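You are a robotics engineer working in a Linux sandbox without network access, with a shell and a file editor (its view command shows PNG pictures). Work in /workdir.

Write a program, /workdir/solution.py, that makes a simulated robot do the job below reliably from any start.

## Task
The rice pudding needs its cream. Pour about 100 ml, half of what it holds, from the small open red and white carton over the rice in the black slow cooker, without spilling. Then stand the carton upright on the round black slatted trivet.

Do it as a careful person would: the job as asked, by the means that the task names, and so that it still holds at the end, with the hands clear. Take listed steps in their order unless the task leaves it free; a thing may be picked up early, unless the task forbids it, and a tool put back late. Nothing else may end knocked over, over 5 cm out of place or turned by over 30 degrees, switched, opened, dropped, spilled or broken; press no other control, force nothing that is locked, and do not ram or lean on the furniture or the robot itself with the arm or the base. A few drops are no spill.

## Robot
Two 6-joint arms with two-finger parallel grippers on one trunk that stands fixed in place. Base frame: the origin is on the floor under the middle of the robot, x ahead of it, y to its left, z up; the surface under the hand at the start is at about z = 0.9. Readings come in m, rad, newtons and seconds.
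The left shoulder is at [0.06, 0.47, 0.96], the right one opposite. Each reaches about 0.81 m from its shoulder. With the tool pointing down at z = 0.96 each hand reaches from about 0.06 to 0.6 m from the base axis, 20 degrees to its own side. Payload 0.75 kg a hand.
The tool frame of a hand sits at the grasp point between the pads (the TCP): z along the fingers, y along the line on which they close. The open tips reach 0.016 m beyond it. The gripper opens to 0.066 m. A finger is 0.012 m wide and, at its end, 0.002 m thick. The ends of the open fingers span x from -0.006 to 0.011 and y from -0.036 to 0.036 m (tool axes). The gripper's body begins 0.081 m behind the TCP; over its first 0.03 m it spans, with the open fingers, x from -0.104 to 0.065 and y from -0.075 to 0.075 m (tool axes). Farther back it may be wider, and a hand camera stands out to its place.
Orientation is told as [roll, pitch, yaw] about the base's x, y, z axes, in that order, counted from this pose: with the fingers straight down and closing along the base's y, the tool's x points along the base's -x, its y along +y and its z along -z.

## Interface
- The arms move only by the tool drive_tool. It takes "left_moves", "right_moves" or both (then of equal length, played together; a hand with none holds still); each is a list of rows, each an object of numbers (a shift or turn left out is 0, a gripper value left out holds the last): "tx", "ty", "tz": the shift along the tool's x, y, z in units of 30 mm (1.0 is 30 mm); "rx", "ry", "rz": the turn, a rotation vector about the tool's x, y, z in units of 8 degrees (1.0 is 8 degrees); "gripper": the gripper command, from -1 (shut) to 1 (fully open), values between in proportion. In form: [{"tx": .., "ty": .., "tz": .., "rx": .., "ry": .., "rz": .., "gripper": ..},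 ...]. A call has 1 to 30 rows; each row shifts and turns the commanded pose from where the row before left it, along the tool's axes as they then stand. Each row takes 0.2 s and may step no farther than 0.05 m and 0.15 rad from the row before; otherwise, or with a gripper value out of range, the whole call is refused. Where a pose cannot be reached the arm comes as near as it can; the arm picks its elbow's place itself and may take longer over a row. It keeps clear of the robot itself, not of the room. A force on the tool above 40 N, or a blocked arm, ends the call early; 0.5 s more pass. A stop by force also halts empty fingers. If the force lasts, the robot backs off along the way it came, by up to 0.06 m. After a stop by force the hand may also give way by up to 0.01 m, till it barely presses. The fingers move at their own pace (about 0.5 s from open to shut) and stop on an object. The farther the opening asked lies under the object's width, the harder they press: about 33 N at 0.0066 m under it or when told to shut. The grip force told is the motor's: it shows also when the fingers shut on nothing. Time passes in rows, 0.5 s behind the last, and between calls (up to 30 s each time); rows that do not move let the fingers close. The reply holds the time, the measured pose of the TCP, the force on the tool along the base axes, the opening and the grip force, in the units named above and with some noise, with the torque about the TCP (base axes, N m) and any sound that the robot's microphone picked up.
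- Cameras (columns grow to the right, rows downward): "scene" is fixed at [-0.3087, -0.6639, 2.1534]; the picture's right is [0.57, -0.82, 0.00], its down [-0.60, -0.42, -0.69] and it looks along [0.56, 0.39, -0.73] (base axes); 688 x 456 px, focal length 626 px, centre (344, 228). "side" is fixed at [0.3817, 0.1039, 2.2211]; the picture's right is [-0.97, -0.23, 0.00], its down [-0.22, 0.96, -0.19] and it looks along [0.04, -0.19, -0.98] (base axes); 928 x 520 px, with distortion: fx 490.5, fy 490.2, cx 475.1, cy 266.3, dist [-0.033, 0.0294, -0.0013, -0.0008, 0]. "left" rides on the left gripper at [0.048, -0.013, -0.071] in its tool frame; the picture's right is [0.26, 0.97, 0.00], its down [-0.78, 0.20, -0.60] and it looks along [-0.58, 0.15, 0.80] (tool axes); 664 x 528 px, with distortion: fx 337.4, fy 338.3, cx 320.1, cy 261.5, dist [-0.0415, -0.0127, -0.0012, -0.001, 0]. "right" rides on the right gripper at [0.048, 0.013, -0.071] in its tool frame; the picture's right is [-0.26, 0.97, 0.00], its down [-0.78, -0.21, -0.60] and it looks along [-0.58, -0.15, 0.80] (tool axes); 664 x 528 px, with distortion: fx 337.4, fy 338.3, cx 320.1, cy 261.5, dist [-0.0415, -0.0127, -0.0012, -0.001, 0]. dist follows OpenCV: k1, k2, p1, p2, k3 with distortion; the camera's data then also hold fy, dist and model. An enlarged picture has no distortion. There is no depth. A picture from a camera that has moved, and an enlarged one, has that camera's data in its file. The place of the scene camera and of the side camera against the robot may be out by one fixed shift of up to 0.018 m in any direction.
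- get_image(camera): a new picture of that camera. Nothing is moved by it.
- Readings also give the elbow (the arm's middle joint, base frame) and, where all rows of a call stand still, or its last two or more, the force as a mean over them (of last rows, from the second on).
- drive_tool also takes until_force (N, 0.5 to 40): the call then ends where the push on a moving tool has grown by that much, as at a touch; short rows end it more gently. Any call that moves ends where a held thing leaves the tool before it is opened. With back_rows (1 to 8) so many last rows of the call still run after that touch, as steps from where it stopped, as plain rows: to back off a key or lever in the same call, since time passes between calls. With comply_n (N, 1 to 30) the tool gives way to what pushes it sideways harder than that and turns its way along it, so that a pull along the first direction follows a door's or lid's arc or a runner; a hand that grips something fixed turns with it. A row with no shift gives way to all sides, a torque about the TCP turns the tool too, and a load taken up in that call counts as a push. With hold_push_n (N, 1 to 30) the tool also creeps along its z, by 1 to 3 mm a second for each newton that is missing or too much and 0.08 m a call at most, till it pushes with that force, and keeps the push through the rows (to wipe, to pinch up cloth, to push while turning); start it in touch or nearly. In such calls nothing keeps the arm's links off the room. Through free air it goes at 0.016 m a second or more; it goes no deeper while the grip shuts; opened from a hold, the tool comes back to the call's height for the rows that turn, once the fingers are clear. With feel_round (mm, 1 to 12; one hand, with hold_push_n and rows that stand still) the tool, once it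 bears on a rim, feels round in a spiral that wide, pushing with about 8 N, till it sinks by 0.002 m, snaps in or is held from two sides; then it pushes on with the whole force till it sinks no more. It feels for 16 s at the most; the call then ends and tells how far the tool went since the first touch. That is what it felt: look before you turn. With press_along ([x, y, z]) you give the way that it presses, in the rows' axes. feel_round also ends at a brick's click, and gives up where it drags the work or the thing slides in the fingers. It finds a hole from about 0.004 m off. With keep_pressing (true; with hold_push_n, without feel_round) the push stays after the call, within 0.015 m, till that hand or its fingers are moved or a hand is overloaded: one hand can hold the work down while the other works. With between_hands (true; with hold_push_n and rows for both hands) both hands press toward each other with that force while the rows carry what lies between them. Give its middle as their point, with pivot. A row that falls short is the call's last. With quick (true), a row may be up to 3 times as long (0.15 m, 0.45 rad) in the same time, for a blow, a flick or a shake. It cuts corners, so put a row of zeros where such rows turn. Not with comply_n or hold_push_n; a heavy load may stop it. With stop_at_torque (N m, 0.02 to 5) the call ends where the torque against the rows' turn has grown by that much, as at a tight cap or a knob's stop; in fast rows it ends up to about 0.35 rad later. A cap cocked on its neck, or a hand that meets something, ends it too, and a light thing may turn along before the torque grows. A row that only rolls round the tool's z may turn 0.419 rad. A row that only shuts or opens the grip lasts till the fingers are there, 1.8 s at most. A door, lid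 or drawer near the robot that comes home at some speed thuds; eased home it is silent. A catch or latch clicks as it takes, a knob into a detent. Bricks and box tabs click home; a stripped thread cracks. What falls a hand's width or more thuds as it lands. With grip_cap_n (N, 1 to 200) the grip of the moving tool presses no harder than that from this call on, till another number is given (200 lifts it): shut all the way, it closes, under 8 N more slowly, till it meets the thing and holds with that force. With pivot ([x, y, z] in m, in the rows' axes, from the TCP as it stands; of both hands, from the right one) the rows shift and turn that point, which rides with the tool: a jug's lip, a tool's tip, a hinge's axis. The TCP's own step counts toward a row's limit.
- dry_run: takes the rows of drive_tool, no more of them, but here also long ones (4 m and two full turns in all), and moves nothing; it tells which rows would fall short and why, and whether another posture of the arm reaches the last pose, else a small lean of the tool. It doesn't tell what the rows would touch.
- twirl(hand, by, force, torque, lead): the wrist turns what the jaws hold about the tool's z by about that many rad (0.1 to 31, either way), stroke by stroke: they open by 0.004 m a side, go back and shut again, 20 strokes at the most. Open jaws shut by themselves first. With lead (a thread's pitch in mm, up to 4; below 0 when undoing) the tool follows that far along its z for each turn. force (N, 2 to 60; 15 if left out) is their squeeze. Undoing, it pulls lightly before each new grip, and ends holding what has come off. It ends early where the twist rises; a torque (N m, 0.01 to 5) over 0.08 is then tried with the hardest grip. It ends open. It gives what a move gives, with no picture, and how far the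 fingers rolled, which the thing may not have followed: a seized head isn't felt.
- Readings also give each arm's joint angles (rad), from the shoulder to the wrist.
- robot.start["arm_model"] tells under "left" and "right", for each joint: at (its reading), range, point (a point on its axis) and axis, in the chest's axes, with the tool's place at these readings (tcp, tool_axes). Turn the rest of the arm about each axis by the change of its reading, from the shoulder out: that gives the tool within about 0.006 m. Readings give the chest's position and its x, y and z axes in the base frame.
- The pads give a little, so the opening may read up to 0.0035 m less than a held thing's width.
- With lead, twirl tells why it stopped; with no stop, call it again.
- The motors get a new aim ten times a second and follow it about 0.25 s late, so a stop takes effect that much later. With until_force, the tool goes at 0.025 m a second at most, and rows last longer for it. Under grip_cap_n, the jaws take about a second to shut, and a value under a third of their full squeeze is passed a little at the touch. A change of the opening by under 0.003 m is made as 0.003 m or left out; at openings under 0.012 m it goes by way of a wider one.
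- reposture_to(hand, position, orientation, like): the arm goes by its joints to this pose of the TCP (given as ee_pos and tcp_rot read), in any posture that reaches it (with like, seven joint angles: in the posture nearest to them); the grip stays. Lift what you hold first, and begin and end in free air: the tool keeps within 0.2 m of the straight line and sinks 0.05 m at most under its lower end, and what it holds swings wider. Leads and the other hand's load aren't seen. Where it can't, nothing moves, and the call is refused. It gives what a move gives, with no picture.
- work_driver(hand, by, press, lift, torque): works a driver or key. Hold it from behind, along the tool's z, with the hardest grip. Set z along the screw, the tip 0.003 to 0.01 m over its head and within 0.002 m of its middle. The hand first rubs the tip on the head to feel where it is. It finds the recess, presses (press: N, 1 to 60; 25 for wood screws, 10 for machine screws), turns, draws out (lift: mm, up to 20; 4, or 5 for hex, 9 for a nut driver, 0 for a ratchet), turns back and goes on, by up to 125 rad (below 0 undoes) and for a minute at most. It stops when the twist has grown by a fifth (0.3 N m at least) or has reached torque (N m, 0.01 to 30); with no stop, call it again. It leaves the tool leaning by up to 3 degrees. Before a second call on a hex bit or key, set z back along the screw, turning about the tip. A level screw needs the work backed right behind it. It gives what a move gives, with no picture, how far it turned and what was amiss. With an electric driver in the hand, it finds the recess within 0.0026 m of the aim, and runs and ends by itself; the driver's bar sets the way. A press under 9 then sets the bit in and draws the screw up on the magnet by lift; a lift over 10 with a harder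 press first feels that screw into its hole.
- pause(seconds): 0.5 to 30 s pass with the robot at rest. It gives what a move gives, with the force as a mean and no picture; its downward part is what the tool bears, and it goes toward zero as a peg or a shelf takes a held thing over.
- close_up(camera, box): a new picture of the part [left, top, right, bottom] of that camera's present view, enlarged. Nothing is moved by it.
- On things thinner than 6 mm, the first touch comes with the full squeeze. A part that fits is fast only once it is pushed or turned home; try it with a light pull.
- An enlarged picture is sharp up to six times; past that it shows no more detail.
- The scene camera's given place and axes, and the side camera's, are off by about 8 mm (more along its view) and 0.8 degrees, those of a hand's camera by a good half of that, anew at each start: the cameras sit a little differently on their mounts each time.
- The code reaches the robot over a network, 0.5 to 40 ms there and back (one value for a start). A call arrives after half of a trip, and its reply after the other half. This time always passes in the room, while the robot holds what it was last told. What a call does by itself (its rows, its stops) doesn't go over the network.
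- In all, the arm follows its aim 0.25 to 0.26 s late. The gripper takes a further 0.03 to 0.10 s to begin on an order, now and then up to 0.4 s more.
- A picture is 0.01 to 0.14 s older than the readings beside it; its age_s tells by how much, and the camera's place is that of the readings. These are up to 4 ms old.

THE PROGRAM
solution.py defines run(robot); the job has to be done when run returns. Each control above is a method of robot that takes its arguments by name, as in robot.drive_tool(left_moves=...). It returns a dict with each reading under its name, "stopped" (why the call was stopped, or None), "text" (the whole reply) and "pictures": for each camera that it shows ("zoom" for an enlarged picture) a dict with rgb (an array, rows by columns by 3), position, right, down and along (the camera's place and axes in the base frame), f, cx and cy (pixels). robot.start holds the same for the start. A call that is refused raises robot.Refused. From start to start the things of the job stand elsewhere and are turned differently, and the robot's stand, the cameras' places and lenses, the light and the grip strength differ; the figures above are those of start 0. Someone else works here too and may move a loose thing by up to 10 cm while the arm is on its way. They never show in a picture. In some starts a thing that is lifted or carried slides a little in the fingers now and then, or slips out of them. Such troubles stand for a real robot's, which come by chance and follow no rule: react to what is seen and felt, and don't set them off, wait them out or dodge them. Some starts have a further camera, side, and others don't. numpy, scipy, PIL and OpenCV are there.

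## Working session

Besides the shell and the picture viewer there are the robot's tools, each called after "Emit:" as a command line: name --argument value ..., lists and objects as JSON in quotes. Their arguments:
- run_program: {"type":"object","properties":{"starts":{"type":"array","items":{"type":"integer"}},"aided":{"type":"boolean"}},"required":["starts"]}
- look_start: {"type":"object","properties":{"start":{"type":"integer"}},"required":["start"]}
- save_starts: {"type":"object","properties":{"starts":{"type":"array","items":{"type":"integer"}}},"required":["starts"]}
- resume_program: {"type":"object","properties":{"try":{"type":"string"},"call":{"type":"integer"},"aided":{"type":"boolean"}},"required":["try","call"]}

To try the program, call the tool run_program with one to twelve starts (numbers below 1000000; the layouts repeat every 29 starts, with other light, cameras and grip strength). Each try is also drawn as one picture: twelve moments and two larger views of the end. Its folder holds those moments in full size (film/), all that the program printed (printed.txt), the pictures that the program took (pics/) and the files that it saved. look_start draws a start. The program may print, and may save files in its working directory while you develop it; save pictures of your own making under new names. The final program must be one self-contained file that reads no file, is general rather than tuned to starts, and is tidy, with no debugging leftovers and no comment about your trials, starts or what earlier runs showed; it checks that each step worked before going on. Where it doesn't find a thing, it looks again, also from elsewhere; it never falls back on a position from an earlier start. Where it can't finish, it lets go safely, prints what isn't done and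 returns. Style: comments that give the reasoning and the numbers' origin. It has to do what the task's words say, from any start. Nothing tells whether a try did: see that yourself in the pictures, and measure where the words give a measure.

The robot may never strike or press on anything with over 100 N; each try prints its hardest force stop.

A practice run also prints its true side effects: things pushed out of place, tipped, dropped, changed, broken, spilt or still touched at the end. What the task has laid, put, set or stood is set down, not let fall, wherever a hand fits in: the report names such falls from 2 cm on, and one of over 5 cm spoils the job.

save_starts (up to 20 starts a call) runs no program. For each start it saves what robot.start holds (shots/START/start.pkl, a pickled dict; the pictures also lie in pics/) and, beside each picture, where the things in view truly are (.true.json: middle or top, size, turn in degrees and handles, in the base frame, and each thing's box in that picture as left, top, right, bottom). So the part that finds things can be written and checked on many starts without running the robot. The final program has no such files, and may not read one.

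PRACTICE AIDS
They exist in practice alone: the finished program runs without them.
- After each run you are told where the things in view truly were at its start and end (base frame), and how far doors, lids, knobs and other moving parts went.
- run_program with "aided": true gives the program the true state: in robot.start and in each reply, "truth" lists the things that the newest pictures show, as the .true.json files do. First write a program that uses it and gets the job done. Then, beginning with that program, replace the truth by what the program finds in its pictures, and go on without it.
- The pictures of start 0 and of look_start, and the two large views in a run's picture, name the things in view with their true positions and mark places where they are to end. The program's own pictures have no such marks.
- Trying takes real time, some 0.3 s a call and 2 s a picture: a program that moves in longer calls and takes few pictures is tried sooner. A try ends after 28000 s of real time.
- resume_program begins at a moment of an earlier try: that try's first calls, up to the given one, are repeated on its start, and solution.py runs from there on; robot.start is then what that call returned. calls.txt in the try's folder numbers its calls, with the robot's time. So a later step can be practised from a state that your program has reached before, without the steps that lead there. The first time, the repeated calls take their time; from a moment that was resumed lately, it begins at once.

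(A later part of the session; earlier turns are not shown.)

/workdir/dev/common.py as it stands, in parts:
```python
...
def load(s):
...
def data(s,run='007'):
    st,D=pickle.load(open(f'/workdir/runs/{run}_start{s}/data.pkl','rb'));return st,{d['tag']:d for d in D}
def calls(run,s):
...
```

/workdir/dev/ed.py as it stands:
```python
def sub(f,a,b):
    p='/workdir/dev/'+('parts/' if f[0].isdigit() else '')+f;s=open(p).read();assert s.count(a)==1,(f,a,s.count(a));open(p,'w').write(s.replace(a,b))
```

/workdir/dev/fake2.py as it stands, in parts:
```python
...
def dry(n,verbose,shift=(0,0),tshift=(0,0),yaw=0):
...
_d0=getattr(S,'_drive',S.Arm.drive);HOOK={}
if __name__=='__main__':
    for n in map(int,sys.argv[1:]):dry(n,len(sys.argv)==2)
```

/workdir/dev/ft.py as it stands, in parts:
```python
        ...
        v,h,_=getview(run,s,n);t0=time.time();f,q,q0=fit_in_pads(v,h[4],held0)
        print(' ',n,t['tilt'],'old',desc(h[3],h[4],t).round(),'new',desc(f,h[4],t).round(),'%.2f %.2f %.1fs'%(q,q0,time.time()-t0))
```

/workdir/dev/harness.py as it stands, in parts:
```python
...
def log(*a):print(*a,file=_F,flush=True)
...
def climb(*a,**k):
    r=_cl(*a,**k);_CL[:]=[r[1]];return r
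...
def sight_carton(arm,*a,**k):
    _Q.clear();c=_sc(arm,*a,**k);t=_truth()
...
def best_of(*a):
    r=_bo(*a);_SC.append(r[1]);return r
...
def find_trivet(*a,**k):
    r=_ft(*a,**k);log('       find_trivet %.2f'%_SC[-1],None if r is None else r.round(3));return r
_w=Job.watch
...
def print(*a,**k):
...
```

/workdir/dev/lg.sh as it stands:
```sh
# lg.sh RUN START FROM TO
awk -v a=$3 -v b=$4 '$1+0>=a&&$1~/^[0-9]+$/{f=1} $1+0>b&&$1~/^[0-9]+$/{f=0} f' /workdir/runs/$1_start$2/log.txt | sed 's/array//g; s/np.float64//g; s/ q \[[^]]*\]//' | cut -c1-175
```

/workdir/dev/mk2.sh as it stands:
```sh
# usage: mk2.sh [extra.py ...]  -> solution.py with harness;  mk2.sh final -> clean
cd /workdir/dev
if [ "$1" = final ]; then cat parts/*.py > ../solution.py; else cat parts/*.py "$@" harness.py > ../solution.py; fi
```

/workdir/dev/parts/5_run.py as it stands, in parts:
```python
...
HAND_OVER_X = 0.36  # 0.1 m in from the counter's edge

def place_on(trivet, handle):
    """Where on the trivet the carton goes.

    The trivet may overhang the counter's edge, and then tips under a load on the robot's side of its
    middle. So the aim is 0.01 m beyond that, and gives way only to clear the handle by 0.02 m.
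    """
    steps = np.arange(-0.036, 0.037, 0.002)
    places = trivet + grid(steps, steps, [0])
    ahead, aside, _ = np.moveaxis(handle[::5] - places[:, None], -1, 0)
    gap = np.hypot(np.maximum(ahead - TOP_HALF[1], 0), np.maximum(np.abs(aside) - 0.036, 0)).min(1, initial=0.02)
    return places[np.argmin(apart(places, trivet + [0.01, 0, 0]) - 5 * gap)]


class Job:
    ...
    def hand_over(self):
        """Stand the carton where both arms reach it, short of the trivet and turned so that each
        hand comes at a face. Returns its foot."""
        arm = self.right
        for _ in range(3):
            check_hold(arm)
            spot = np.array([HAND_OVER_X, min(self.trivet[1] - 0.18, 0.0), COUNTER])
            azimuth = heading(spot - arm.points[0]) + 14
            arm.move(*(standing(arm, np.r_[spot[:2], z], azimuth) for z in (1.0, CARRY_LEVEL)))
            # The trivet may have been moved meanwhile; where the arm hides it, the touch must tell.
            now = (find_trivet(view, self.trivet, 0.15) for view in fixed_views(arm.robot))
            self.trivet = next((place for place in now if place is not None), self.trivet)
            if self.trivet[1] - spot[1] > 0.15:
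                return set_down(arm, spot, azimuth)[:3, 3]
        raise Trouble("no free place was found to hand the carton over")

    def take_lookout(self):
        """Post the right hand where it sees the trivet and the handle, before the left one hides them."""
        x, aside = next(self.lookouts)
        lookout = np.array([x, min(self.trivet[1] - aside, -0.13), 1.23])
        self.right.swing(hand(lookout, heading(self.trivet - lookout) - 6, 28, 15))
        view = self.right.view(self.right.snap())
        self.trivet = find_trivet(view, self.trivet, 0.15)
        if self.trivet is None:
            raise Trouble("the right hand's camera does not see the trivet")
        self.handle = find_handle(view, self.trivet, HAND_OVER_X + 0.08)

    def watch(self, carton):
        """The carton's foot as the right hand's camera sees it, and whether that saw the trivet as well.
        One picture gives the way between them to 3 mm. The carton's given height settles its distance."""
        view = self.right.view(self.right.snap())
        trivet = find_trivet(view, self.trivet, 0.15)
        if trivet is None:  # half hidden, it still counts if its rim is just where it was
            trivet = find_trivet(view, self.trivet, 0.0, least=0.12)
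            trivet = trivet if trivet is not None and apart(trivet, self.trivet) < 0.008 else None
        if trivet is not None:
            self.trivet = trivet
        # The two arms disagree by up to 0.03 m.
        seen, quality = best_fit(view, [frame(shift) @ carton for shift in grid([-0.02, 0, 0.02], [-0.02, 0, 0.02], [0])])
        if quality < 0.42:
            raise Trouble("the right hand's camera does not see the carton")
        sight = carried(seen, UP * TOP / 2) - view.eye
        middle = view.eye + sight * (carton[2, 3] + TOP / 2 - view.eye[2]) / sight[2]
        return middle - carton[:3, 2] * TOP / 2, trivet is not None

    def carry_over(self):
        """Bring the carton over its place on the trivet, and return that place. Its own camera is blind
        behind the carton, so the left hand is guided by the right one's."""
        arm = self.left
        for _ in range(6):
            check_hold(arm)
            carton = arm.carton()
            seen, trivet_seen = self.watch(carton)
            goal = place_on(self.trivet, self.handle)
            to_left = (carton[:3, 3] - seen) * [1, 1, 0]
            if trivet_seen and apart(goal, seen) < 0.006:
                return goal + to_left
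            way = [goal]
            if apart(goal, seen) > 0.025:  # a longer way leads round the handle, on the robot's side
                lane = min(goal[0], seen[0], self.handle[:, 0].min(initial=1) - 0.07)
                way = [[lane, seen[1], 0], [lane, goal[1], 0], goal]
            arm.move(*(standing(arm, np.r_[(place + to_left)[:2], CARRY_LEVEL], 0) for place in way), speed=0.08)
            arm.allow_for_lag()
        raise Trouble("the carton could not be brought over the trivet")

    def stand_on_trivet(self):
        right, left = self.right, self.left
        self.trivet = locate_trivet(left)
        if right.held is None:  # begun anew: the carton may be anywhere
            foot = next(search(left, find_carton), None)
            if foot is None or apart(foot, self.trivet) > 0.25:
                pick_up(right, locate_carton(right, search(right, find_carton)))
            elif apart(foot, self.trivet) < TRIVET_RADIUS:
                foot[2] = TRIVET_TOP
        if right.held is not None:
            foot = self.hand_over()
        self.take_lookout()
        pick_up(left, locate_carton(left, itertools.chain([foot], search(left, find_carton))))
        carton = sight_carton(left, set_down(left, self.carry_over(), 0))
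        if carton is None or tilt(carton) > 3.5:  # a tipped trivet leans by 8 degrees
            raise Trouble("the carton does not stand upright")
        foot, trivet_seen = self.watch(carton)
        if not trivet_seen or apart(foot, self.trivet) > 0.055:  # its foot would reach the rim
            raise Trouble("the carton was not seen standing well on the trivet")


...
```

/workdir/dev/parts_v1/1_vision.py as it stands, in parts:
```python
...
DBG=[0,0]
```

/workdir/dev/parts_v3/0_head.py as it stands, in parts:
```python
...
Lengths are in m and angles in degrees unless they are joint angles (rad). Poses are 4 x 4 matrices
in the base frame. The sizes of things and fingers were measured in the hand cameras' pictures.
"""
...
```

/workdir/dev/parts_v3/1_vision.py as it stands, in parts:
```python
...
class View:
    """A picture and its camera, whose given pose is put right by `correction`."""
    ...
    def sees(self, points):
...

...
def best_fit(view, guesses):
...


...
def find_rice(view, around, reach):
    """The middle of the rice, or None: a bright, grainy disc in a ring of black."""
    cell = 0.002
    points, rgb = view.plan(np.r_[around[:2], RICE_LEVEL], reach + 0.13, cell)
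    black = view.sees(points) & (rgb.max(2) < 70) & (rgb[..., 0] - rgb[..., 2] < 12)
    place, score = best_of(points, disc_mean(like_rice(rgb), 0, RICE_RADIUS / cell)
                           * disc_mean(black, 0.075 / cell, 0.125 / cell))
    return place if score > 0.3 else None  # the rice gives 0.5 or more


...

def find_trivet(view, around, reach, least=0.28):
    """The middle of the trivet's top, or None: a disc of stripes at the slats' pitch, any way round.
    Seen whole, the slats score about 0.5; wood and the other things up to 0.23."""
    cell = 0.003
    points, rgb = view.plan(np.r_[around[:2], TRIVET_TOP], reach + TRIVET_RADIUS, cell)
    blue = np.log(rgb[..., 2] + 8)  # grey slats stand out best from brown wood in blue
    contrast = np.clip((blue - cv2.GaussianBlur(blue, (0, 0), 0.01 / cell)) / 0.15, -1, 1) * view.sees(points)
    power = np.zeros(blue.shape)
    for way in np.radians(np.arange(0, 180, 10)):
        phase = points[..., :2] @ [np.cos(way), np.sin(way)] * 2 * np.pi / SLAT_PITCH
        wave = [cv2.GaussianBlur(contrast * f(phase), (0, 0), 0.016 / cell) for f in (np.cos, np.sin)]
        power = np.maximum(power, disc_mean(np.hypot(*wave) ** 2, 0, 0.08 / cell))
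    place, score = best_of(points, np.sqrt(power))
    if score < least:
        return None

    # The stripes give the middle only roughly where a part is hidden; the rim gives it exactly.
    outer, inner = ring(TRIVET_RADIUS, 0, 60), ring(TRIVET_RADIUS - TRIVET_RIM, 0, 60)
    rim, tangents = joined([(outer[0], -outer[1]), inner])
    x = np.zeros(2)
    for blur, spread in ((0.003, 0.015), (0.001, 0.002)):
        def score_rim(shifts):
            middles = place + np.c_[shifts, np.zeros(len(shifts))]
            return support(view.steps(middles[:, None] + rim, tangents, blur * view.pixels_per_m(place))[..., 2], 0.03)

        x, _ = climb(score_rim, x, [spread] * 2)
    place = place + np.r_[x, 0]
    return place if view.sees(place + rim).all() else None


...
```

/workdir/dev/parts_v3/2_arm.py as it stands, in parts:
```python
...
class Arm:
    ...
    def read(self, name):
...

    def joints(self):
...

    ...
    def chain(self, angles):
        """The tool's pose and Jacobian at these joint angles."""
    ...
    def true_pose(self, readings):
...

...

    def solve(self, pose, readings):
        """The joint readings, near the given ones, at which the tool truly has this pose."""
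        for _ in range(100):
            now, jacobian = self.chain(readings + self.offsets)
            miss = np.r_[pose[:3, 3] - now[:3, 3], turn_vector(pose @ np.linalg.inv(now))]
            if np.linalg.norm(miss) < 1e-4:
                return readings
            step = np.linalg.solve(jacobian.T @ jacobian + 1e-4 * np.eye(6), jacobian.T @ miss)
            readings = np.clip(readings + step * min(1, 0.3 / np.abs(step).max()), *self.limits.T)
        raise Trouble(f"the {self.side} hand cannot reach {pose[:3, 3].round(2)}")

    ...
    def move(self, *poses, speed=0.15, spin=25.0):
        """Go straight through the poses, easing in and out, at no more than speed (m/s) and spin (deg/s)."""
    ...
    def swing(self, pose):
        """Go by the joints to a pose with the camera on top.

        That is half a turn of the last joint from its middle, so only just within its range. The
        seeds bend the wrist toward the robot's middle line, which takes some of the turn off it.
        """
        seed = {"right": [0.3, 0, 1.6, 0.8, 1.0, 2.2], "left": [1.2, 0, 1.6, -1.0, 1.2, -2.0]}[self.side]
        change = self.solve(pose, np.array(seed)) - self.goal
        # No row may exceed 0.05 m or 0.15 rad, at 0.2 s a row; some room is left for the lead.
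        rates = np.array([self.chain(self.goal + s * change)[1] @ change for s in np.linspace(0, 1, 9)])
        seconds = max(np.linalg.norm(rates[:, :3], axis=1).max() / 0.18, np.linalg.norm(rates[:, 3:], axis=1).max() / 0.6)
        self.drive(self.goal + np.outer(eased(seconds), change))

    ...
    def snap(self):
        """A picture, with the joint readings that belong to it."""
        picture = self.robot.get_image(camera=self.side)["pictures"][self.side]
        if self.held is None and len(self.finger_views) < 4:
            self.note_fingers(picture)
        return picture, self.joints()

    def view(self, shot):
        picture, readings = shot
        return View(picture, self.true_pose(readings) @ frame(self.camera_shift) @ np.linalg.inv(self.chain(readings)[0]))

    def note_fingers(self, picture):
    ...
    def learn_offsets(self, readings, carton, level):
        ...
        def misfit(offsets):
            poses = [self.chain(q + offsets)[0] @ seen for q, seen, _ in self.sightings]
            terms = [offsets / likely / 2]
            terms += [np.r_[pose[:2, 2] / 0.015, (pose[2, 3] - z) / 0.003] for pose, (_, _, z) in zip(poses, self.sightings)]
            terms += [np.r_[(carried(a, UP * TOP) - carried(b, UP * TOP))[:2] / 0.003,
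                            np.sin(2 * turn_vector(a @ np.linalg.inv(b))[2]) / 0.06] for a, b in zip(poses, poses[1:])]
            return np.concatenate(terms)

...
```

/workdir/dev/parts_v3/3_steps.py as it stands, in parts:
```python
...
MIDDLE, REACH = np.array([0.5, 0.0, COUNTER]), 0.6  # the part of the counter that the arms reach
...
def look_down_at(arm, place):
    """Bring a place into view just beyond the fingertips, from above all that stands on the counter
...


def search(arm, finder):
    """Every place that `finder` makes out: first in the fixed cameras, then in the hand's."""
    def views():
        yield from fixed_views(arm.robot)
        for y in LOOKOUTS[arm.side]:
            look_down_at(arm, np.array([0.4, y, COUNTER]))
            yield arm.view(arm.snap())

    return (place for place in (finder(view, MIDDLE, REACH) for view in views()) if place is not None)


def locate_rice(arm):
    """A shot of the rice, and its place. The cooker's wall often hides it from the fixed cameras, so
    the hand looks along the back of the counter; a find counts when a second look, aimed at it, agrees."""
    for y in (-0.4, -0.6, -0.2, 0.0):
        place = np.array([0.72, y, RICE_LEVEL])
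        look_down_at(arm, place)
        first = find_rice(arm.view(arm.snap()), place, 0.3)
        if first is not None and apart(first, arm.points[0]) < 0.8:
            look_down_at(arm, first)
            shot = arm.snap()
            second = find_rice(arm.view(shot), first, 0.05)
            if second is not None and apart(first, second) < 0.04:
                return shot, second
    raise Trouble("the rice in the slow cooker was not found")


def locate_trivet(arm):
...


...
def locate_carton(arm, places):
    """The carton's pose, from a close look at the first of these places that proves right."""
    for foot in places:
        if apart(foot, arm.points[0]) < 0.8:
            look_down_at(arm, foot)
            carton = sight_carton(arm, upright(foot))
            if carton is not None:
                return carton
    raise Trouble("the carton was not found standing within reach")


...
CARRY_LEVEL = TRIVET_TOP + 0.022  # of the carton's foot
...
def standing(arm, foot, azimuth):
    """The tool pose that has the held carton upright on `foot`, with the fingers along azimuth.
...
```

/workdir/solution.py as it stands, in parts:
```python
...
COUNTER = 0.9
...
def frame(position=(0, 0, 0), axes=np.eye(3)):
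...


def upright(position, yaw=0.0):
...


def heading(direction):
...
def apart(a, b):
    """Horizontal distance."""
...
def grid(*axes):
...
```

View /workdir/runs/017_start1020/film.png

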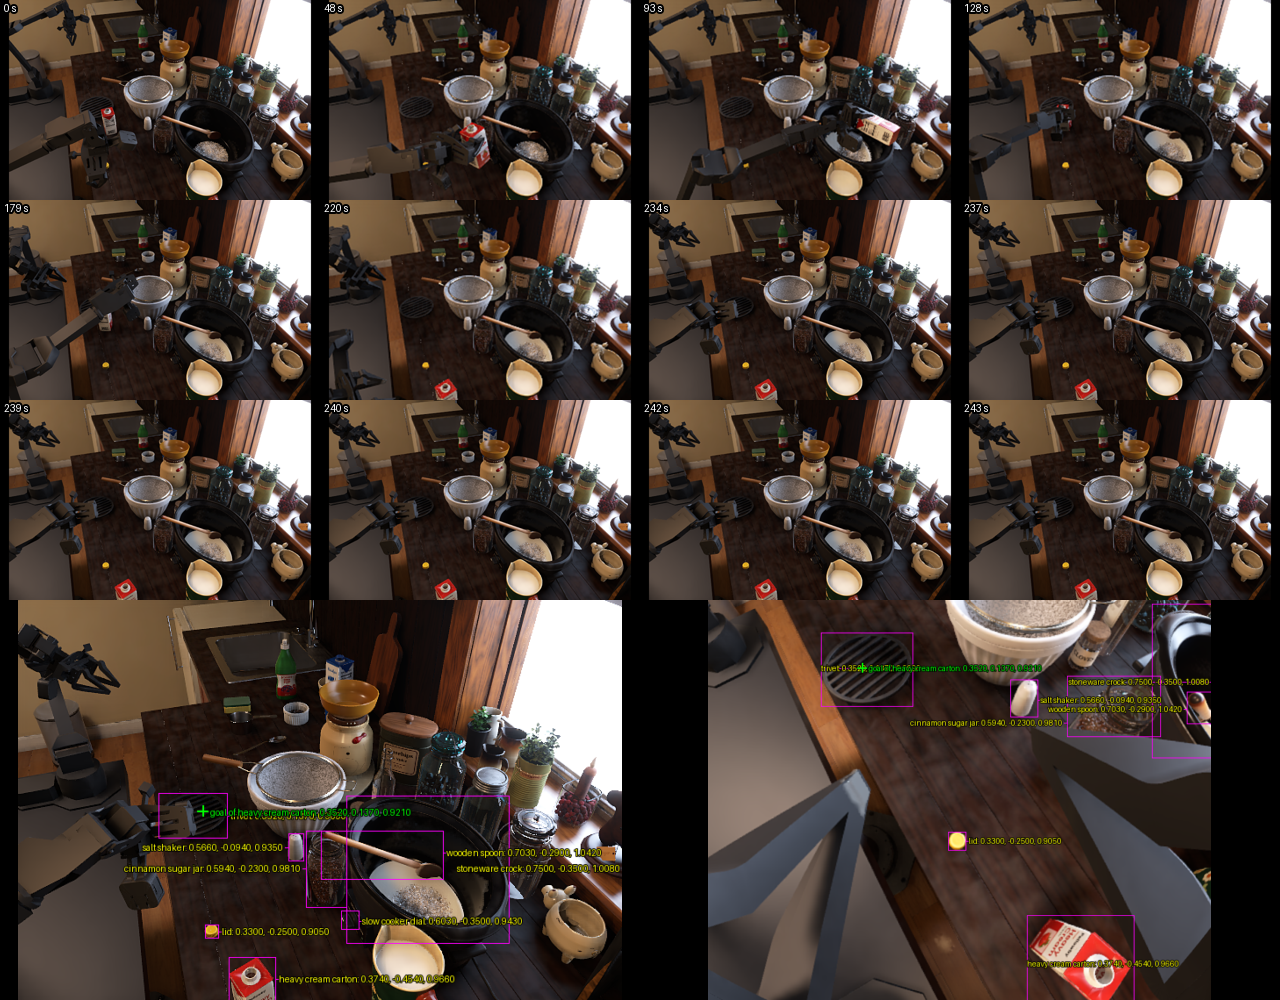

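```bash
cd /workdir/dev
cat > ts.py <<'E'
# trivet score stats over the fixed-camera pictures of logged runs
import sys,glob,pickle,re,numpy as np
src=''.join(open(f).read()+'\n' for f in sorted(glob.glob('parts/*.py')))
src=src.replace("x, _ = climb(score_rim, x, [spread] * 2)","x, q = climb(score_rim, x, [spread] * 2);DBG[:]=[score,q]")
G={'DBG':[0,0]};exec(src,G)
from multiprocessing import Pool
def one(d):
    st,L=pickle.load(open(d+'/data.pkl','rb'));out=[]
    ref=None
    for l in open(d+'/log.txt'):
        m=re.search(r'place_on \[\s*(\S+)\s+(\S+)',l)
        if m:ref=np.array([float(m[1]),float(m[2]),0])
    if ref is None:ref=np.array([.352,.137,0])
    pics=[(0,c,st['pictures'][c]) for c in('scene','side') if c in st['pictures']]
    pics+=[(e[1],e[3]['camera'],e[4]['pictures'][e[3]['camera']]) for e in L if e[0]=='call' and e[2]=='get_image' and e[3]['camera'] in('scene','side')]
    for n,c,p in pics:
        r=G['find_trivet'](G['View'](p),G['MIDDLE'],G['REACH'],least=0)
        out.append((d[-4:],n,c,*G['DBG'],None if r is None else r[:2].round(2),r is not None and G['apart'](r,ref)<0.07))
    return out
if __name__=='__main__':
    R=sum(Pool(4).map(one,sorted(sum([glob.glob(f'../runs/{a}_start*') for a in sys.argv[1:]],[]))),[])
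    pickle.dump(R,open('ts.pkl','wb'))
    for ok in(1,0):
        print('TRUE' if ok else 'FALSE')
        for c in('scene','side'):
            a=np.array([r[3:5] for r in R if r[6]==ok and r[2]==c])
            if len(a):print(' ',c,len(a),'score',np.percentile(a[:,0],[0,10,50,90,100]).round(2),'rim',np.percentile(a[:,1],[0,10,50,90,100]).round(2))
    for r in sorted([r for r in R if not r[6]],key=lambda r:-r[3])[:12]:print(r[0],r[1],r[2],'%.2f %.2f'%r[3:5],r[5])
E
nproc; time python3 ts.py 014 017; grep -h ricescore ../runs/017_*/log.txt | awk '{print $2}' | sort -n | awk '{a[NR]=$1}END{print NR,a[1],a[2],a[3],a[int(NR/10)],a[int(NR/2)],a[NR]}'
```

```text
2
TRUE
  scene 143 score [0.21 0.35 0.52 0.55 0.55] rim [0.49 0.58 0.73 0.79 0.83]
  side 24 score [0.4  0.49 0.52 0.54 0.54] rim [0.46 0.61 0.76 0.8  0.83]
FALSE
  scene 5 score [0.22 0.22 0.22 0.22 0.22] rim [0.32 0.34 0.38 0.41 0.42]
  side 9 score [0.28 0.28 0.28 0.29 0.3 ] rim [0.28 0.3  0.31 0.32 0.32]
1020 89 side 0.30 0.32 [ 1.05 -0.29]
1020 126 side 0.28 0.31 [ 1.03 -0.27]
1020 130 side 0.28 0.31 [ 1.02 -0.26]
1020 0 side 0.28 0.28 [ 0.65 -0.02]
1020 128 side 0.28 0.32 [ 1.02 -0.26]
1020 168 side 0.28 0.30 [ 1.03 -0.27]
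1020 164 side 0.28 0.30 [ 1.05 -0.29]
1020 7 side 0.28 0.31 [ 1.02 -0.26]
1020 149 side 0.28 0.30 [ 1.02 -0.26]
1020 125 scene 0.22 0.32 [ 1.08 -0.03]
1020 88 scene 0.22 0.41 [ 1.07 -0.09]
1020 129 scene 0.22 0.36 [ 1.1  -0.01]
45 0.39 0.41 0.42 0.44 0.56 0.75
real	1m40.586s
user	2m37.865s
sys	0m4.410s
```

```bash
cd /workdir/dev; n=$(grep -n ">>" ../runs/017_start1013/log.txt | head -1 | cut -d: -f1); sed -n "$((n-5)),$((n+14))p" ../runs/017_start1013/log.txt | sed 's/  */ /g' | sed -E 's/ err .* q \[[^]]*\]//' | cut -c1-150; cat fake2.py | head -70
```

```text
 find_trivet 0.32 [0.368 0.126 0.918]
115 watch q0.58 [ 0.363 -0.009 0.938] to trivet [ 6. 134.] True handle 899 [0.418 0.163 1.051]
 place_on [0.37 0.122 0.918]
 !! 116 stopped in row 7 (left hand): the held thing left the tool; the commanded pose is now the measured one []
116 t 171.1 l n18 goal [0.353 0.128 1.032] F 1 w 0.0196 0.3
>> While standing the carton on the trivet: the left arm stopped: stopped in row 7 (left hand): the held thing left the tool; the commanded pose is no
>> While clearing the hands: the carton is not in the left hand.
118 t 175.7 l n13 goal [0.282 0.008 1.16 ] F 9 w 0.0659 0.0
 find_trivet 0.21 None
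 find_trivet 0.50 [0.353 0.152 0.918]
122 t 178.6 r n 3 goal [ 0.44 -0.158 1.23 ] F 26 w 0.0659 0.0
 find_trivet 0.48 [0.371 0.129 0.918]
124 t 181.2 l n 9 goal [0.226 0.16 1.23 ] F 14 w 0.0659 0.2
125 sight q0.63 (array([ 0.3453, -0.0027, 0.9002]), np.float64(-8.2), np.float64(0.8)) off [-0. -0.3 0.3 2.6 -0.2 -2.1] cam [1. 3. 1.9]
126 t 184.8 l n 7 goal [0.19 0.019 1.162] F 21 w 0.0659 0.2
127 sight q0.65 (array([ 0.3469, -0.0058, 0.9017]), np.float64(-8.2), np.float64(0.2)) off [-0. 0.1 -0.1 2.6 -0.1 -2. ] cam [1. 3. 1.9]
128 t 188.7 l n 8 goal [0.248 0.009 1.062] F 7 w 0.0659 0.0
129 sight q0.61 (array([ 0.3497, -0.0054, 0.9002]), np.float64(171.3), np.float64(0.2)) off [-0. 0. -0. 2.6 -0.1 -2. ] cam [1. 3. 1.9]
130 t 191.8 l n 5 goal [0.292 0.003 1.01 ] F 7 w 0.0659 0.0
131 sight q0.56 (array([ 0.3513, -0.0044, 0.8992]), np.float64(171.3), np.float64(0.2)) off [-0. -0. 0. 2.6 -0.1 -2. ] cam [1. 3. 1.9]
"kinematic dry run: ideal arm, finders replaced by truth; prints clearance to a rough obstacle model"
import sys;sys.path.insert(0,'/workdir')
from common import *
import solution as S
from solution import *
def dry(n,verbose,shift=(0,0),tshift=(0,0),yaw=0):
    st,T=load(n);C=np.array(T['heavy cream carton']['centre'])*[1,1,0]+[0,0,.9];K=np.array(T['stoneware crock']['centre']);Tv=np.array(T['trivet']['centre'])*[1,1,0]+[*tshift,.918];yc=C[1]
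    W=dict(carton=upright(C+[*shift,0],yaw));worst={};elb=[9,9];arms={}
    def line(a,b,r):return np.c_[np.linspace(a,b,25),np.full(25,r)]
    def circ(c,rx,ry,z,r):a=np.linspace(0,6.28,120);return np.c_[c[0]+rx*np.cos(a),c[1]+ry*np.sin(a),np.full(120,z),np.full(120,r)]
    O=dict(rim=np.vstack([circ(K,.138-d,.195-d,1.08,.005) for d in(0,.012,.025)]),spoon=line([.58,K[1]+.07,1.145],[.8,K[1]+.06,.95],.009),jug=circ([.62,K[1]-.206],.055,.055,1.082,.005),jar=circ([.594,K[1]+.12],.04,.04,1.058,.005),
      shaker=line([.566,yc-.044,.9],[.566,yc-.044,.955],.018),bowl=circ([.611,yc+.076],.118,.118,1.04,.006),handle=line([.415,yc+.231,1.05],[.5,yc+.16,1.05],.011),lid=circ([.33,yc-.2],.008,.008,.906,.005),trivet=np.vstack([circ(Tv,r,r,.914,.004) for r in(.086,.06,.03)]))
    body=np.vstack([grid([-.04,0,.04],np.linspace(-.075,.075,7),[-.081,-.11]),grid([-.104,-.07,.065],[-.022,.022],[-.081,-.11]),grid([-.006,.011],[-.036,.036],[.016,-.02]),grid([-.04,.04],[-.04,.04],[-.15,-.2,-.24])])
    box=grid([-.028,0,.028],[-.028,0,.028],np.linspace(0,.12,6))
    class R:
        start=st;Refused=Exception
        def get_image(s,camera):return st
        def pause(s,**k):return s.r
        def drive_tool(s,**k):
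            for h in('left','right'):
                for w in k.get(h+'_moves',[]):
                    assert np.linalg.norm([w.get(x,0) for x in('tx','ty','tz')])*.03<.05 and np.linalg.norm([w.get(x,0) for x in('rx','ry','rz')])*np.radians(8)<.15,w
            return s.r
    rob=R();rob.r={k:(np.array(v) if 'joint angles' in k else v) for k,v in st.items()};rob.r['stopped']=None;rob.r['left_grip_width']=rob.r['right_grip_width']=.054
    def drive(a,path,**k):
        arms[a.side]=a;_d0(a,path,**k);a.reading[a.side+'_joint angles'][a.JOINTS]=path[-1];m={}
        for q in path:
            P=a.chain(q)[0];pts=carried(P,body);m['counter']=min(m.get('counter',9),pts[:,2].min()-.9)
            if a.held is None and W.get('free',1):O['carton']=np.c_[carried(W['carton'],box),np.zeros(len(box))]
            else:O.pop('carton',None)
            if a.held is not None:W['carton']=P@a.held
            for nm,o in O.items():
                pp=pts if a.held is None or nm=='trivet' else np.vstack([pts,carried(P@a.held,box)])
                m[nm]=min(m.get(nm,9),(np.linalg.norm(pp[:,None]-o[:,:3],axis=2)-o[:,3]).min())
            i=a.side=='left';elb[i]=min(elb[i],q[2]);m['j7']=min(m.get('j7',9),(3.05-abs(q[5]))/10)
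        for k,v in m.items():worst[k]=min(worst.get(k,9),v)
        if verbose:print(a.side[0],len(path),a.pose()[:3,3].round(3),path[-1].round(2),'elb',round(min(q[2] for q in path),2),{k:round(v*1000) for k,v in m.items() if v<.04})
    S.Arm.drive=drive;S.Arm.note_fingers=lambda *a:0
    S.find_rice=lambda *a:K*[1,1,0]+[.01,-.025,.945];S.find_trivet=lambda *a:Tv;S.find_carton=lambda *a:W['carton'][:3,3]
    S.sight_carton=lambda *a:upright(W['carton'][:3,3],heading(W['carton'][:3,0]));S.check_hold=lambda a,**k:a.view(a.snap())
    for k,v in HOOK.items():setattr(S,k,v(W))
    S.log=lambda *a:0;S.tip_till_it_runs=lambda a:88;S.rice_share=lambda *a:1;S.find_trivet=lambda *a,**k:Tv;S.find_handle=lambda *a:np.repeat(O['handle'][:,:3]-[.011,0,0],5,0);S.best_fit=lambda *a:(W['carton'],.6);S.print=lambda *a:print(n,*a) if a[0]!='Done.' else 0;S.Job.watch=getattr(S,'_w',S.Job.watch)
    (S._run if hasattr(S,'_run') else S.run)(rob)
    print(n,'yc',yc,'elbow',np.round(elb,2),{k:round(v*1000) for k,v in worst.items() if v<.04})
_d0=getattr(S,'_drive',S.Arm.drive);HOOK={}
if __name__=='__main__':
    for n in map(int,sys.argv[1:]):dry(n,len(sys.argv)==2)
```

```bash
cd /workdir/dev; cat common.py | head -20; cat fake3.py; python3 - <<'E'
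from common import *
R=[]
for n in range(29):
    st,T=load(n);c=T['heavy cream carton']['centre'];t=T['trivet']['centre']
    R.append((round(c[1],2),round(t[1]-c[1],3),round(t[0],3),round(t[1],3),n))
for r in sorted(R):print(*r,sep='\t')
E
```

```text
import pickle, json, os, numpy as np, cv2
def load(s):
    d=pickle.load(open(f'/workdir/shots/{s}/start.pkl','rb'))
    T={}
    for c in ('left','right','side','scene'):
        f=f'/workdir/shots/{s}/pics/000_{c}.true.json'
        if os.path.exists(f):
            for t in json.load(open(f))['things']:
                T.setdefault(t['name'],{}).update({k:v for k,v in t.items() if k!='box'})
                if 'box' in t: T[t['name']]['box_'+c]=t['box']
    return d,T
def sheet(ims,cols,path=None):
    h=max(i.shape[0] for i in ims);w=max(i.shape[1] for i in ims)
    rows=(len(ims)+cols-1)//cols
    S=np.zeros((rows*h,cols*w,3),np.uint8)
    for k,i in enumerate(ims):
        if i.ndim==2: i=np.dstack([i]*3)
        S[k//cols*h:k//cols*h+i.shape[0],k%cols*w:k%cols*w+i.shape[1]]=i
    if path: cv2.imwrite(path,S[...,::-1])
    return S
from fake2 import *
import fake2
dirs=[(.1,0),(.07,.07),(0,.1),(-.07,.07),(-.09,0),(-.07,-.07),(0,-.1),(.07,-.07)]
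for n in (1,2):
    for d in dirs:
        print('carton',d,end=' ');dry(n,False,shift=d)
for y in (-30,-15,15,30,44):
    print('yaw',y,end=' ');dry(0,False,yaw=y)
for n in (1,13,6):
    print(load(n)[1]['trivet']['centre'])
    for d in dirs[:3]+dirs[6:]:
        print('trivet',d,end=' ');dry(n,False,tshift=d)
-0.15	0.309	0.343	0.159	20
-0.15	0.318	0.325	0.168	12
-0.15	0.331	0.353	0.181	2
-0.1	0.198	0.334	0.098	6
-0.1	0.252	0.349	0.152	19
-0.1	0.29	0.371	0.19	28
-0.1	0.292	0.331	0.192	7
-0.1	0.328	0.395	0.228	26
-0.05	0.153	0.354	0.103	13
-0.05	0.157	0.374	0.107	25
-0.05	0.18	0.338	0.13	23
-0.05	0.182	0.354	0.132	17
-0.05	0.187	0.352	0.137	5
-0.05	0.193	0.356	0.143	27
-0.05	0.208	0.339	0.158	10
-0.05	0.225	0.363	0.175	3
-0.05	0.226	0.368	0.176	18
-0.05	0.252	0.338	0.202	16
-0.05	0.255	0.353	0.205	8
-0.05	0.262	0.358	0.212	24
-0.05	0.263	0.348	0.213	15
-0.05	0.271	0.356	0.221	0
-0.05	0.278	0.346	0.228	22
-0.05	0.295	0.35	0.245	21
-0.05	0.333	0.353	0.283	14
-0.05	0.337	0.382	0.287	4
0.0	0.255	0.341	0.255	9
0.0	0.274	0.357	0.274	1
0.0	0.282	0.358	0.282	11
```

```bash
cd /workdir/dev; sh mk2.sh final; cat > f4.py <<'E'
from fake2 import *
for n,dys in ((6,(-.02,-.04,-.06,-.08,-.1)),(2,(-.11,-.14,-.17))):
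    for dy in dys:
        print('trivet y %.3f'%(load(n)[1]['trivet']['centre'][1]+dy),end=' ');dry(n,False,tshift=(0,dy))
E
python3 f4.py 2>&1 | uniq | cut -c1-190; python3 - <<'E'
from common import *
st,T=load(0)
for s in('left','right'):print(s,st['arm_model'][s]['range'],np.round(st['arm_model'][s]['axis'],2).tolist())
E
```

```text
trivet y 0.078 6 yc -0.1 elbow [1.06 0.66] {'counter': 21, 'rim': 24, 'jug': 33, 'handle': 39, 'trivet': 28, 'carton': 8}
trivet y 0.058 6 While standing the carton on the trivet: the left hand cannot reach [ 0.33 -0.12  1.03].
6 While standing the carton on the trivet: the left hand cannot reach [ 0.33 -0.12  1.03].
6 Not done: standing the carton on the trivet.
6 yc -0.1 elbow [1.   1.05] {'counter': -23, 'rim': 24, 'jug': 33, 'lid': 37, 'trivet': 21, 'carton': 8}
trivet y 0.038 6 While standing the carton on the trivet: the left hand cannot reach [ 0.34 -0.14  1.03].
6 While standing the carton on the trivet: the left hand cannot reach [ 0.34 -0.14  1.03].
6 Not done: standing the carton on the trivet.
6 yc -0.1 elbow [1.01 0.97] {'counter': -23, 'rim': 24, 'jug': 33, 'lid': 28, 'trivet': 21, 'carton': 8}
trivet y 0.018 6 While standing the carton on the trivet: the left hand cannot reach [ 0.35 -0.16  1.03].
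6 While standing the carton on the trivet: the left hand cannot reach [ 0.35 -0.16  1.03].
6 Not done: standing the carton on the trivet.
6 yc -0.1 elbow [1.02 0.83] {'counter': -23, 'rim': 24, 'jug': 33, 'lid': 20, 'trivet': 20, 'carton': 8}
trivet y -0.002 6 While standing the carton on the trivet: the left hand cannot reach [ 0.35 -0.18  1.03].
6 While standing the carton on the trivet: the left hand cannot reach [ 0.35 -0.18  1.03].
6 Not done: standing the carton on the trivet.
6 yc -0.1 elbow [1.02 0.66] {'counter': -23, 'rim': 24, 'jug': 33, 'lid': 12, 'trivet': 19, 'carton': 8}
trivet y 0.071 2 yc -0.15 elbow [1.08 0.41] {'counter': 21, 'rim': 24, 'jug': 35, 'handle': 23, 'trivet': 34, 'carton': 8}
trivet y 0.041 2 While standing the carton on the trivet: the left hand cannot reach [ 0.34 -0.14  1.03].
2 While standing the carton on the trivet: the left hand cannot reach [ 0.34 -0.14  1.03].
2 Not done: standing the carton on the trivet.
2 yc -0.15 elbow [1.07 0.98] {'counter': -23, 'rim': 24, 'jug': 35, 'trivet': 19, 'carton': 8}
trivet y 0.011 2 While standing the carton on the trivet: the left hand cannot reach [ 0.35 -0.17  1.03].
2 While standing the carton on the trivet: the left hand cannot reach [ 0.35 -0.17  1.03].
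2 Not done: standing the carton on the trivet.
2 yc -0.15 elbow [1.08 0.78] {'counter': -23, 'rim': 24, 'jug': 35, 'trivet': 20, 'carton': 8}
left [[-3.05433, 3.05433], [-1.81514, 1.22173], [0.0, 0.0], [0.03491, 3.10669], [-3.05433, 3.05433], [-1.8326, 2.19911], [-3.05433, 3.05433]] [[0.0, 0.0, -1.0], [0.0, 1.0, 0.0], [0.0, 0.0, 0.0], [0.0, 1.0, 0.0], [-0.95, 0.0, -0.32], [0.0, 1.0, 0.0], [0.01, -0.0, 1.0]]
right [[-3.05433, 3.05433], [-1.81514, 1.22173], [0.0, 0.0], [0.03491, 3.10669], [-3.05433, 3.05433], [-1.8326, 2.19911], [-3.05433, 3.05433]] [[0.0, 0.0, 1.0], [0.0, 1.0, 0.0], [0.0, 0.0, 0.0], [0.0, 1.0, 0.0], [0.95, -0.0, 0.32], [0.0, 1.0, -0.0], [-0.01, -0.0, -1.0]]
```

```bash
cd /workdir/dev; cat > ts2.py <<'E'
# trivet score stats over the right hand camera's pictures (lookout, watch)
from ts import *
def one(d):
    st,L=pickle.load(open(d+'/data.pkl','rb'));out=[]
    calls={e[1]:e for e in L if e[0]=='call'};lines=open(d+'/log.txt').read().split('\n');last=None
    for l in lines:
        m=re.search(r'find_trivet \S+ \[\s*(\S+)\s+(\S+)',l)
        if m:last=np.array([float(m[1]),float(m[2]),0])
        m=re.match(r'\s*(\d+)\s+watch',l)
        if m:
            n=int(m[1]);h=[e for e in L if e[0]=='hold' and e[2]=='right'][-1]
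            class Rb:start=st
            G['Arm'].note_fingers=lambda *a:0
            a=G['Arm'](Rb,'right');a.camera_shift,a.offsets=h[5],h[6];a.reading=[e[4] for k,e in calls.items() if k<=n and 'right_joint angles' in e[4]][-1]
            v=a.view((calls[n][4]['pictures']['right'],a.joints()))
            r=G['find_trivet'](v,last,0.15,least=0);out.append((d[-4:],n,*G['DBG'],r is not None and G['apart'](r,last)<.02))
    return out
if __name__=='__main__':
    R=sum(Pool(2).map(one,sorted(sum([glob.glob(f'../runs/{a}_start*') for a in sys.argv[1:]],[]))),[])
    a=np.array([r[2:4] for r in R if r[4]]);print(len(a),'score',np.percentile(a[:,0],[0,10,50,90,100]).round(2),'rim',np.percentile(a[:,1],[0,10,50,90,100]).round(2))
    for r in sorted(R,key=lambda r:r[3])[:8]:print(r[0],r[1],'%.2f %.2f'%r[2:4],r[4])
E
python3 ts2.py 014 017 013; python3 - <<'E'
import pickle
R=pickle.load(open('ts.pkl','rb'))
for r in sorted([r for r in R if r[6]],key=lambda r:r[4])[:12]:print(r[0],r[1],r[2],'%.2f %.2f'%r[3:5],r[5])
E
```

```text
118 score [0.24 0.32 0.37 0.43 0.51] rim [0.41 0.5  0.56 0.62 0.7 ]
t302 116 0.27 0.41 True
1009 117 0.24 0.44 True
1013 115 0.32 0.46 True
t302 119 0.35 0.46 True
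t307 120 0.39 0.47 True
t310 118 0.33 0.48 True
1012 167 0.41 0.49 True
t307 126 0.38 0.49 True
1008 0 side 0.40 0.46 [0.36 0.23]
1013 119 scene 0.21 0.49 [0.38 0.17]
1007 0 side 0.53 0.58 [0.37 0.21]
1020 171 scene 0.35 0.58 [0.32 0.16]
1020 188 scene 0.35 0.58 [0.33 0.16]
1011 85 scene 0.43 0.58 [0.38 0.15]
1020 182 scene 0.35 0.58 [0.33 0.16]
1020 176 scene 0.35 0.58 [0.33 0.16]
1020 187 scene 0.35 0.58 [0.33 0.16]
1020 194 scene 0.35 0.58 [0.33 0.16]
1020 190 scene 0.36 0.58 [0.33 0.16]
1020 178 scene 0.35 0.58 [0.33 0.16]
```

```bash
cd /workdir/dev; python3 - <<'E'
from ed import sub
V,A,S,R='parts/1_vision.py','parts/2_arm.py','parts/3_steps.py','parts/5_run.py'
sub(V,'''def find_trivet(view, around, reach, least=0.28):
    """The middle of the trivet's top, or None: a disc of stripes at the slats' pitch, any way round.
    Seen whole, the slats score about 0.5; wood and the other things up to 0.23."""''','''def find_trivet(view, around, reach, least=0.14):
    """The middle of the trivet's top, or None: a round rim, and in it stripes at the slats' pitch.
    Stripes times rim score about 0.35 where it is seen whole, and up to 0.1 on other things."""''')
sub(V,'''    place, score = best_of(points, np.sqrt(power))
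    if score < least:
        return None
''','''    place, stripes = best_of(points, np.sqrt(power))
''')
sub(V,'''        x, _ = climb(score_rim, x, [spread] * 2)
    place = place + np.r_[x, 0]
    return place if view.sees(place + rim).all() else None''','''        x, roundness = climb(score_rim, x, [spread] * 2)
    place = place + np.r_[x, 0]
    return place if stripes * roundness > least and view.sees(place + rim).all() else None''')
sub(V,"# the rice gives 0.5 or more","# the rice gives 0.4 to 0.75")
s=open(A).read();open(A,'w').write('\n\n'+s.lstrip('\n'))
sub(A,'''        seeds bend the wrist toward the robot's middle line, which takes some of the turn off it.''','''        seeds bend the wrist to the left, which takes some of the turn off that joint.''')
sub(A,'''        rates = np.array([self.chain(self.goal + s * change)[1] @ change for s in np.linspace(0, 1, 9)])
        seconds = max(np.linalg.norm(rates[:, :3], axis=1).max() / 0.18, np.linalg.norm(rates[:, 3:], axis=1).max() / 0.6)
''','''        rates = np.array([self.chain(self.goal + s * change)[1] @ change for s in np.linspace(0, 1, 9)])
        seconds = (np.linalg.norm(rates.reshape(-1, 2, 3), axis=2) / [0.18, 0.6]).max()
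''')
sub(A,'''        return View(picture, self.true_pose(readings) @ frame(self.camera_shift) @ np.linalg.inv(self.chain(readings)[0]))
''','''        as_read = self.chain(readings)[0]
        return View(picture, self.true_pose(readings) @ frame(self.camera_shift) @ np.linalg.inv(as_read))
''')
sub(A,'''            terms += [np.r_[pose[:2, 2] / 0.015, (pose[2, 3] - z) / 0.003] for pose, (_, _, z) in zip(poses, self.sightings)]
''','''            terms += [np.r_[pose[:2, 2] / 0.015, (pose[2, 3] - z) / 0.003]
                      for pose, (_, _, z) in zip(poses, self.sightings)]
''')
sub(A,'''    def solve(self, pose, readings):''','''    def reaches(self, place):
        return apart(place, self.points[0]) < 0.8

    def solve(self, pose, readings):''')
sub(S,'''    """Every place that `finder` makes out: first in the fixed cameras, then in the hand's."""''','''    """Every place within reach that `finder` makes out: first in the fixed cameras, then in the hand's."""''')
sub(S,'''    return (place for place in (finder(view, MIDDLE, REACH) for view in views()) if place is not None)''','''    places = (finder(view, MIDDLE, REACH) for view in views())
    return (place for place in places if place is not None and arm.reaches(place))''')
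sub(S,"if first is not None and apart(first, arm.points[0]) < 0.8:","if first is not None and arm.reaches(first):")
sub(S,'''        if apart(foot, arm.points[0]) < 0.8:
            look_down_at(arm, foot)
            carton = sight_carton(arm, upright(foot))
            if carton is not None:
                return carton
''','''        look_down_at(arm, foot)
        carton = sight_carton(arm, upright(foot))
        if carton is not None:
            return carton
''')
sub(R,'''def place_on(trivet, handle):''','''def hand_over_spot(trivet):
    """Where both arms reach the carton, and it stands 0.05 m clear of the trivet's rim."""
    return np.array([HAND_OVER_X, min(trivet[1] - 0.18, 0.0), COUNTER])


def place_on(trivet, handle):''')
sub(R,'''        """Stand the carton where both arms reach it, short of the trivet and turned so that each
        hand comes at a face. Returns its foot."""''','''        """Stand the carton between the arms, turned so that each hand comes at a face. Returns its foot."""''')
sub(R,"spot = np.array([HAND_OVER_X, min(self.trivet[1] - 0.18, 0.0), COUNTER])","spot = hand_over_spot(self.trivet)")
sub(R,"least=0.12)","least=0.05)")
sub(R,'''        seen, quality = best_fit(view, [frame(shift) @ carton for shift in grid([-0.02, 0, 0.02], [-0.02, 0, 0.02], [0])])
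''','''        shifts = grid([-0.02, 0, 0.02], [-0.02, 0, 0.02], [0])
        seen, quality = best_fit(view, [frame(shift) @ carton for shift in shifts])
''')
sub(R,'''            way = [goal]
''','''            way = [(goal, 0)]
''')
sub(R,'''                way = [[lane, seen[1], 0], [lane, goal[1], 0], goal]
            arm.move(*(standing(arm, np.r_[(place + to_left)[:2], CARRY_LEVEL], 0) for place in way), speed=0.08)
''','''                way = [([lane, seen[1], 0], heading(arm.pose()[:3, 2])), ([lane, goal[1], 0], 0), (goal, 0)]
            arm.move(*(standing(arm, np.r_[(place + to_left)[:2], CARRY_LEVEL], azimuth) for place, azimuth in way),
                     speed=0.08)
''')
sub(R,'''        self.trivet = locate_trivet(left)
        if right.held is None:  # begun anew: the carton may be anywhere
            foot = next(search(left, find_carton), None)
            if foot is None or apart(foot, self.trivet) > 0.25:
''','''        if self.trivet is None:
            self.trivet = locate_trivet(left)
        if right.held is None:  # begun anew: the carton may be anywhere
            foot = next(search(left, find_carton), None)
            if foot is None or foot[1] < hand_over_spot(self.trivet)[1] - 0.05:
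''')
sub('harness.py',"log('       find_trivet %.2f'%_SC[-1],","log('       find_trivet %.2f x %.2f'%(_SC[-1],_CL[-1]),")
E
sh mk2.sh final; awk 'length>120{print FILENAME": "FNR": "length}' ../solution.py; python3 f4.py 2>&1 | uniq | cut -c1-190
```

```text
trivet y 0.078 6 yc -0.1 elbow [1.06 1.13] {'counter': 21, 'rim': 24, 'jug': 33, 'handle': 39, 'trivet': 28, 'carton': 8}
trivet y 0.058 6 yc -0.1 elbow [1.06 1.05] {'counter': 21, 'rim': 24, 'jug': 33, 'lid': 37, 'trivet': 28, 'carton': 8}
trivet y 0.038 6 yc -0.1 elbow [1.06 0.97] {'counter': 21, 'rim': 24, 'jug': 33, 'lid': 28, 'trivet': 28, 'carton': 8}
trivet y 0.018 6 yc -0.1 elbow [1.06 0.83] {'counter': 21, 'rim': 24, 'jug': 33, 'lid': 20, 'trivet': 28, 'carton': 8}
trivet y -0.002 6 yc -0.1 elbow [1.06 0.66] {'counter': 21, 'rim': 24, 'jug': 33, 'lid': 12, 'trivet': 27, 'carton': 8}
trivet y 0.071 2 yc -0.15 elbow [1.08 1.1 ] {'counter': 21, 'rim': 24, 'jug': 35, 'handle': 23, 'trivet': 34, 'carton': 8}
trivet y 0.041 2 yc -0.15 elbow [1.08 0.98] {'counter': 21, 'rim': 24, 'jug': 35, 'handle': 23, 'trivet': 32, 'carton': 8}
trivet y 0.011 2 yc -0.15 elbow [1.08 0.78] {'counter': 21, 'rim': 24, 'jug': 35, 'handle': 37, 'trivet': 28, 'carton': 8}
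```

```bash
cd /workdir/dev; python3 fake3.py 2>&1 | uniq | cut -c1-170 | grep -vE "^(carton|trivet|yaw).*yc [-0-9.]+ elbow \[1\.[0-9 ]+ 1\.[0-9 ]+\] \{('[a-z0-9]+': [1-9][0-9]*,? ?)*\}$"; printf '\n\ndef fixed_views(robot):\n    return iter(())\n' > nofixed.py; sh mk2.sh nofixed.py
```

```text
carton (0.1, 0) 1 yc 0.0 elbow [0.89 1.47] {'counter': 21, 'rim': 24, 'spoon': 9, 'jug': 32, 'jar': -2, 'shaker': 33, 'bowl': -2, 'handle': 23, 'lid': 39, 'trivet': 33, '
carton (0.07, 0.07) 1 yc 0.0 elbow [0.72 1.47] {'counter': 21, 'rim': 24, 'jug': 32, 'jar': 23, 'shaker': 29, 'bowl': -4, 'handle': 23, 'lid': 39, 'trivet': 33, 'carton':
carton (0, 0.1) 1 yc 0.0 elbow [0.97 1.47] {'counter': 21, 'rim': 24, 'jug': 32, 'bowl': 31, 'handle': 23, 'lid': 39, 'trivet': 33, 'carton': 8}
carton (-0.07, 0.07) 1 yc 0.0 elbow [0.97 1.47] {'counter': 21, 'rim': 24, 'jug': 32, 'handle': 23, 'lid': 39, 'trivet': 33, 'carton': 8}
carton (-0.09, 0) 1 yc 0.0 elbow [0.97 1.47] {'counter': 21, 'rim': 24, 'jug': 32, 'handle': 23, 'lid': 38, 'trivet': 33, 'carton': 8}
carton (-0.07, -0.07) 1 yc 0.0 elbow [0.97 1.47] {'counter': 21, 'rim': 24, 'jug': 32, 'handle': 23, 'lid': 17, 'trivet': 33, 'carton': 8}
carton (0, -0.1) 1 yc 0.0 elbow [0.97 1.47] {'counter': 21, 'rim': 24, 'jug': 32, 'handle': 23, 'lid': 33, 'trivet': 33, 'carton': 8}
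carton (0.07, -0.07) 1 yc 0.0 elbow [0.97 1.47] {'counter': 21, 'rim': 24, 'spoon': 37, 'jug': 32, 'jar': 15, 'handle': 23, 'lid': 39, 'trivet': 33, 'carton': 8}
carton (0.1, 0) 2 yc -0.15 elbow [1.08 1.47] {'counter': 21, 'rim': 24, 'spoon': 9, 'jug': 35, 'jar': -2, 'shaker': 33, 'bowl': -2, 'handle': 38, 'trivet': 28, 'carton': 
carton (0.07, 0.07) 2 yc -0.15 elbow [1.08 1.47] {'counter': 21, 'rim': 24, 'jug': 35, 'jar': 23, 'shaker': 29, 'bowl': -4, 'handle': 38, 'trivet': 28, 'carton': 8}
yaw 30 0 yc -0.05 elbow [0.38 1.47] {'counter': 21, 'rim': 24, 'spoon': 9, 'jug': 32, 'jar': 2, 'bowl': 34, 'handle': 22, 'trivet': 35, 'carton': 8}
yaw 44 0 While pouring the cream: the right hand cannot reach [ 0.5  -0.17  1.16].
0 While pouring the cream: the right hand cannot reach [ 0.5  -0.17  1.16].
0 Not done: pouring the cream and standing the carton on the trivet.
0 yc -0.05 elbow [1.21 9.  ] {}
[0.357, 0.274, 0.909]
trivet (0.1, 0) 1 yc 0.0 elbow [0.97 1.47] {'counter': 21, 'rim': 24, 'jug': 32, 'handle': 10, 'lid': 39, 'trivet': 27, 'carton': 8}
trivet (0.07, 0.07) 1 yc 0.0 elbow [0.97 1.47] {'counter': 21, 'rim': 24, 'jug': 32, 'handle': 40, 'lid': 39, 'trivet': 28, 'carton': 8}
trivet (0, 0.1) 1 yc 0.0 elbow [0.97 1.47] {'counter': 21, 'rim': 24, 'jug': 32, 'handle': 39, 'lid': 39, 'trivet': 28, 'carton': 8}
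trivet (0, -0.1) 1 yc 0.0 elbow [0.97 1.45] {'counter': 21, 'rim': 24, 'jug': 32, 'handle': 24, 'lid': 36, 'trivet': 28, 'carton': 8}
trivet (0.07, -0.07) 1 yc 0.0 elbow [0.97 1.47] {'counter': 21, 'rim': 24, 'jug': 32, 'handle': -4, 'lid': 39, 'trivet': 28, 'carton': 8}
[0.354, 0.103, 0.909]
trivet (0.07, 0.07) 13 yc -0.05 elbow [1.03 1.45] {'counter': 21, 'rim': 24, 'jug': 32, 'handle': -7, 'trivet': 28, 'carton': 8}
trivet (0, -0.1) 13 yc -0.05 elbow [1.03 0.71] {'counter': 21, 'rim': 24, 'jug': 32, 'lid': 28, 'trivet': 28, 'carton': 8}
trivet (0.07, -0.07) 13 yc -0.05 elbow [1.03 0.94] {'counter': 21, 'rim': 24, 'jug': 32, 'bowl': 25, 'lid': 10, 'trivet': 28, 'carton': 8}
[0.334, 0.098, 0.909]
trivet (0.1, 0) 6 yc -0.1 elbow [1.06 1.2 ] {'counter': 21, 'rim': 24, 'jug': 33, 'handle': -7, 'trivet': 28, 'carton': 8}
trivet (0, -0.1) 6 yc -0.1 elbow [1.06 0.66] {'counter': 21, 'rim': 24, 'jug': 33, 'lid': 12, 'trivet': 27, 'carton': 8}
trivet (0.07, -0.07) 6 yc -0.1 elbow [1.06 0.91] {'counter': 21, 'rim': 24, 'jug': 33, 'handle': 29, 'lid': 24, 'trivet': 28, 'carton': 8}
```

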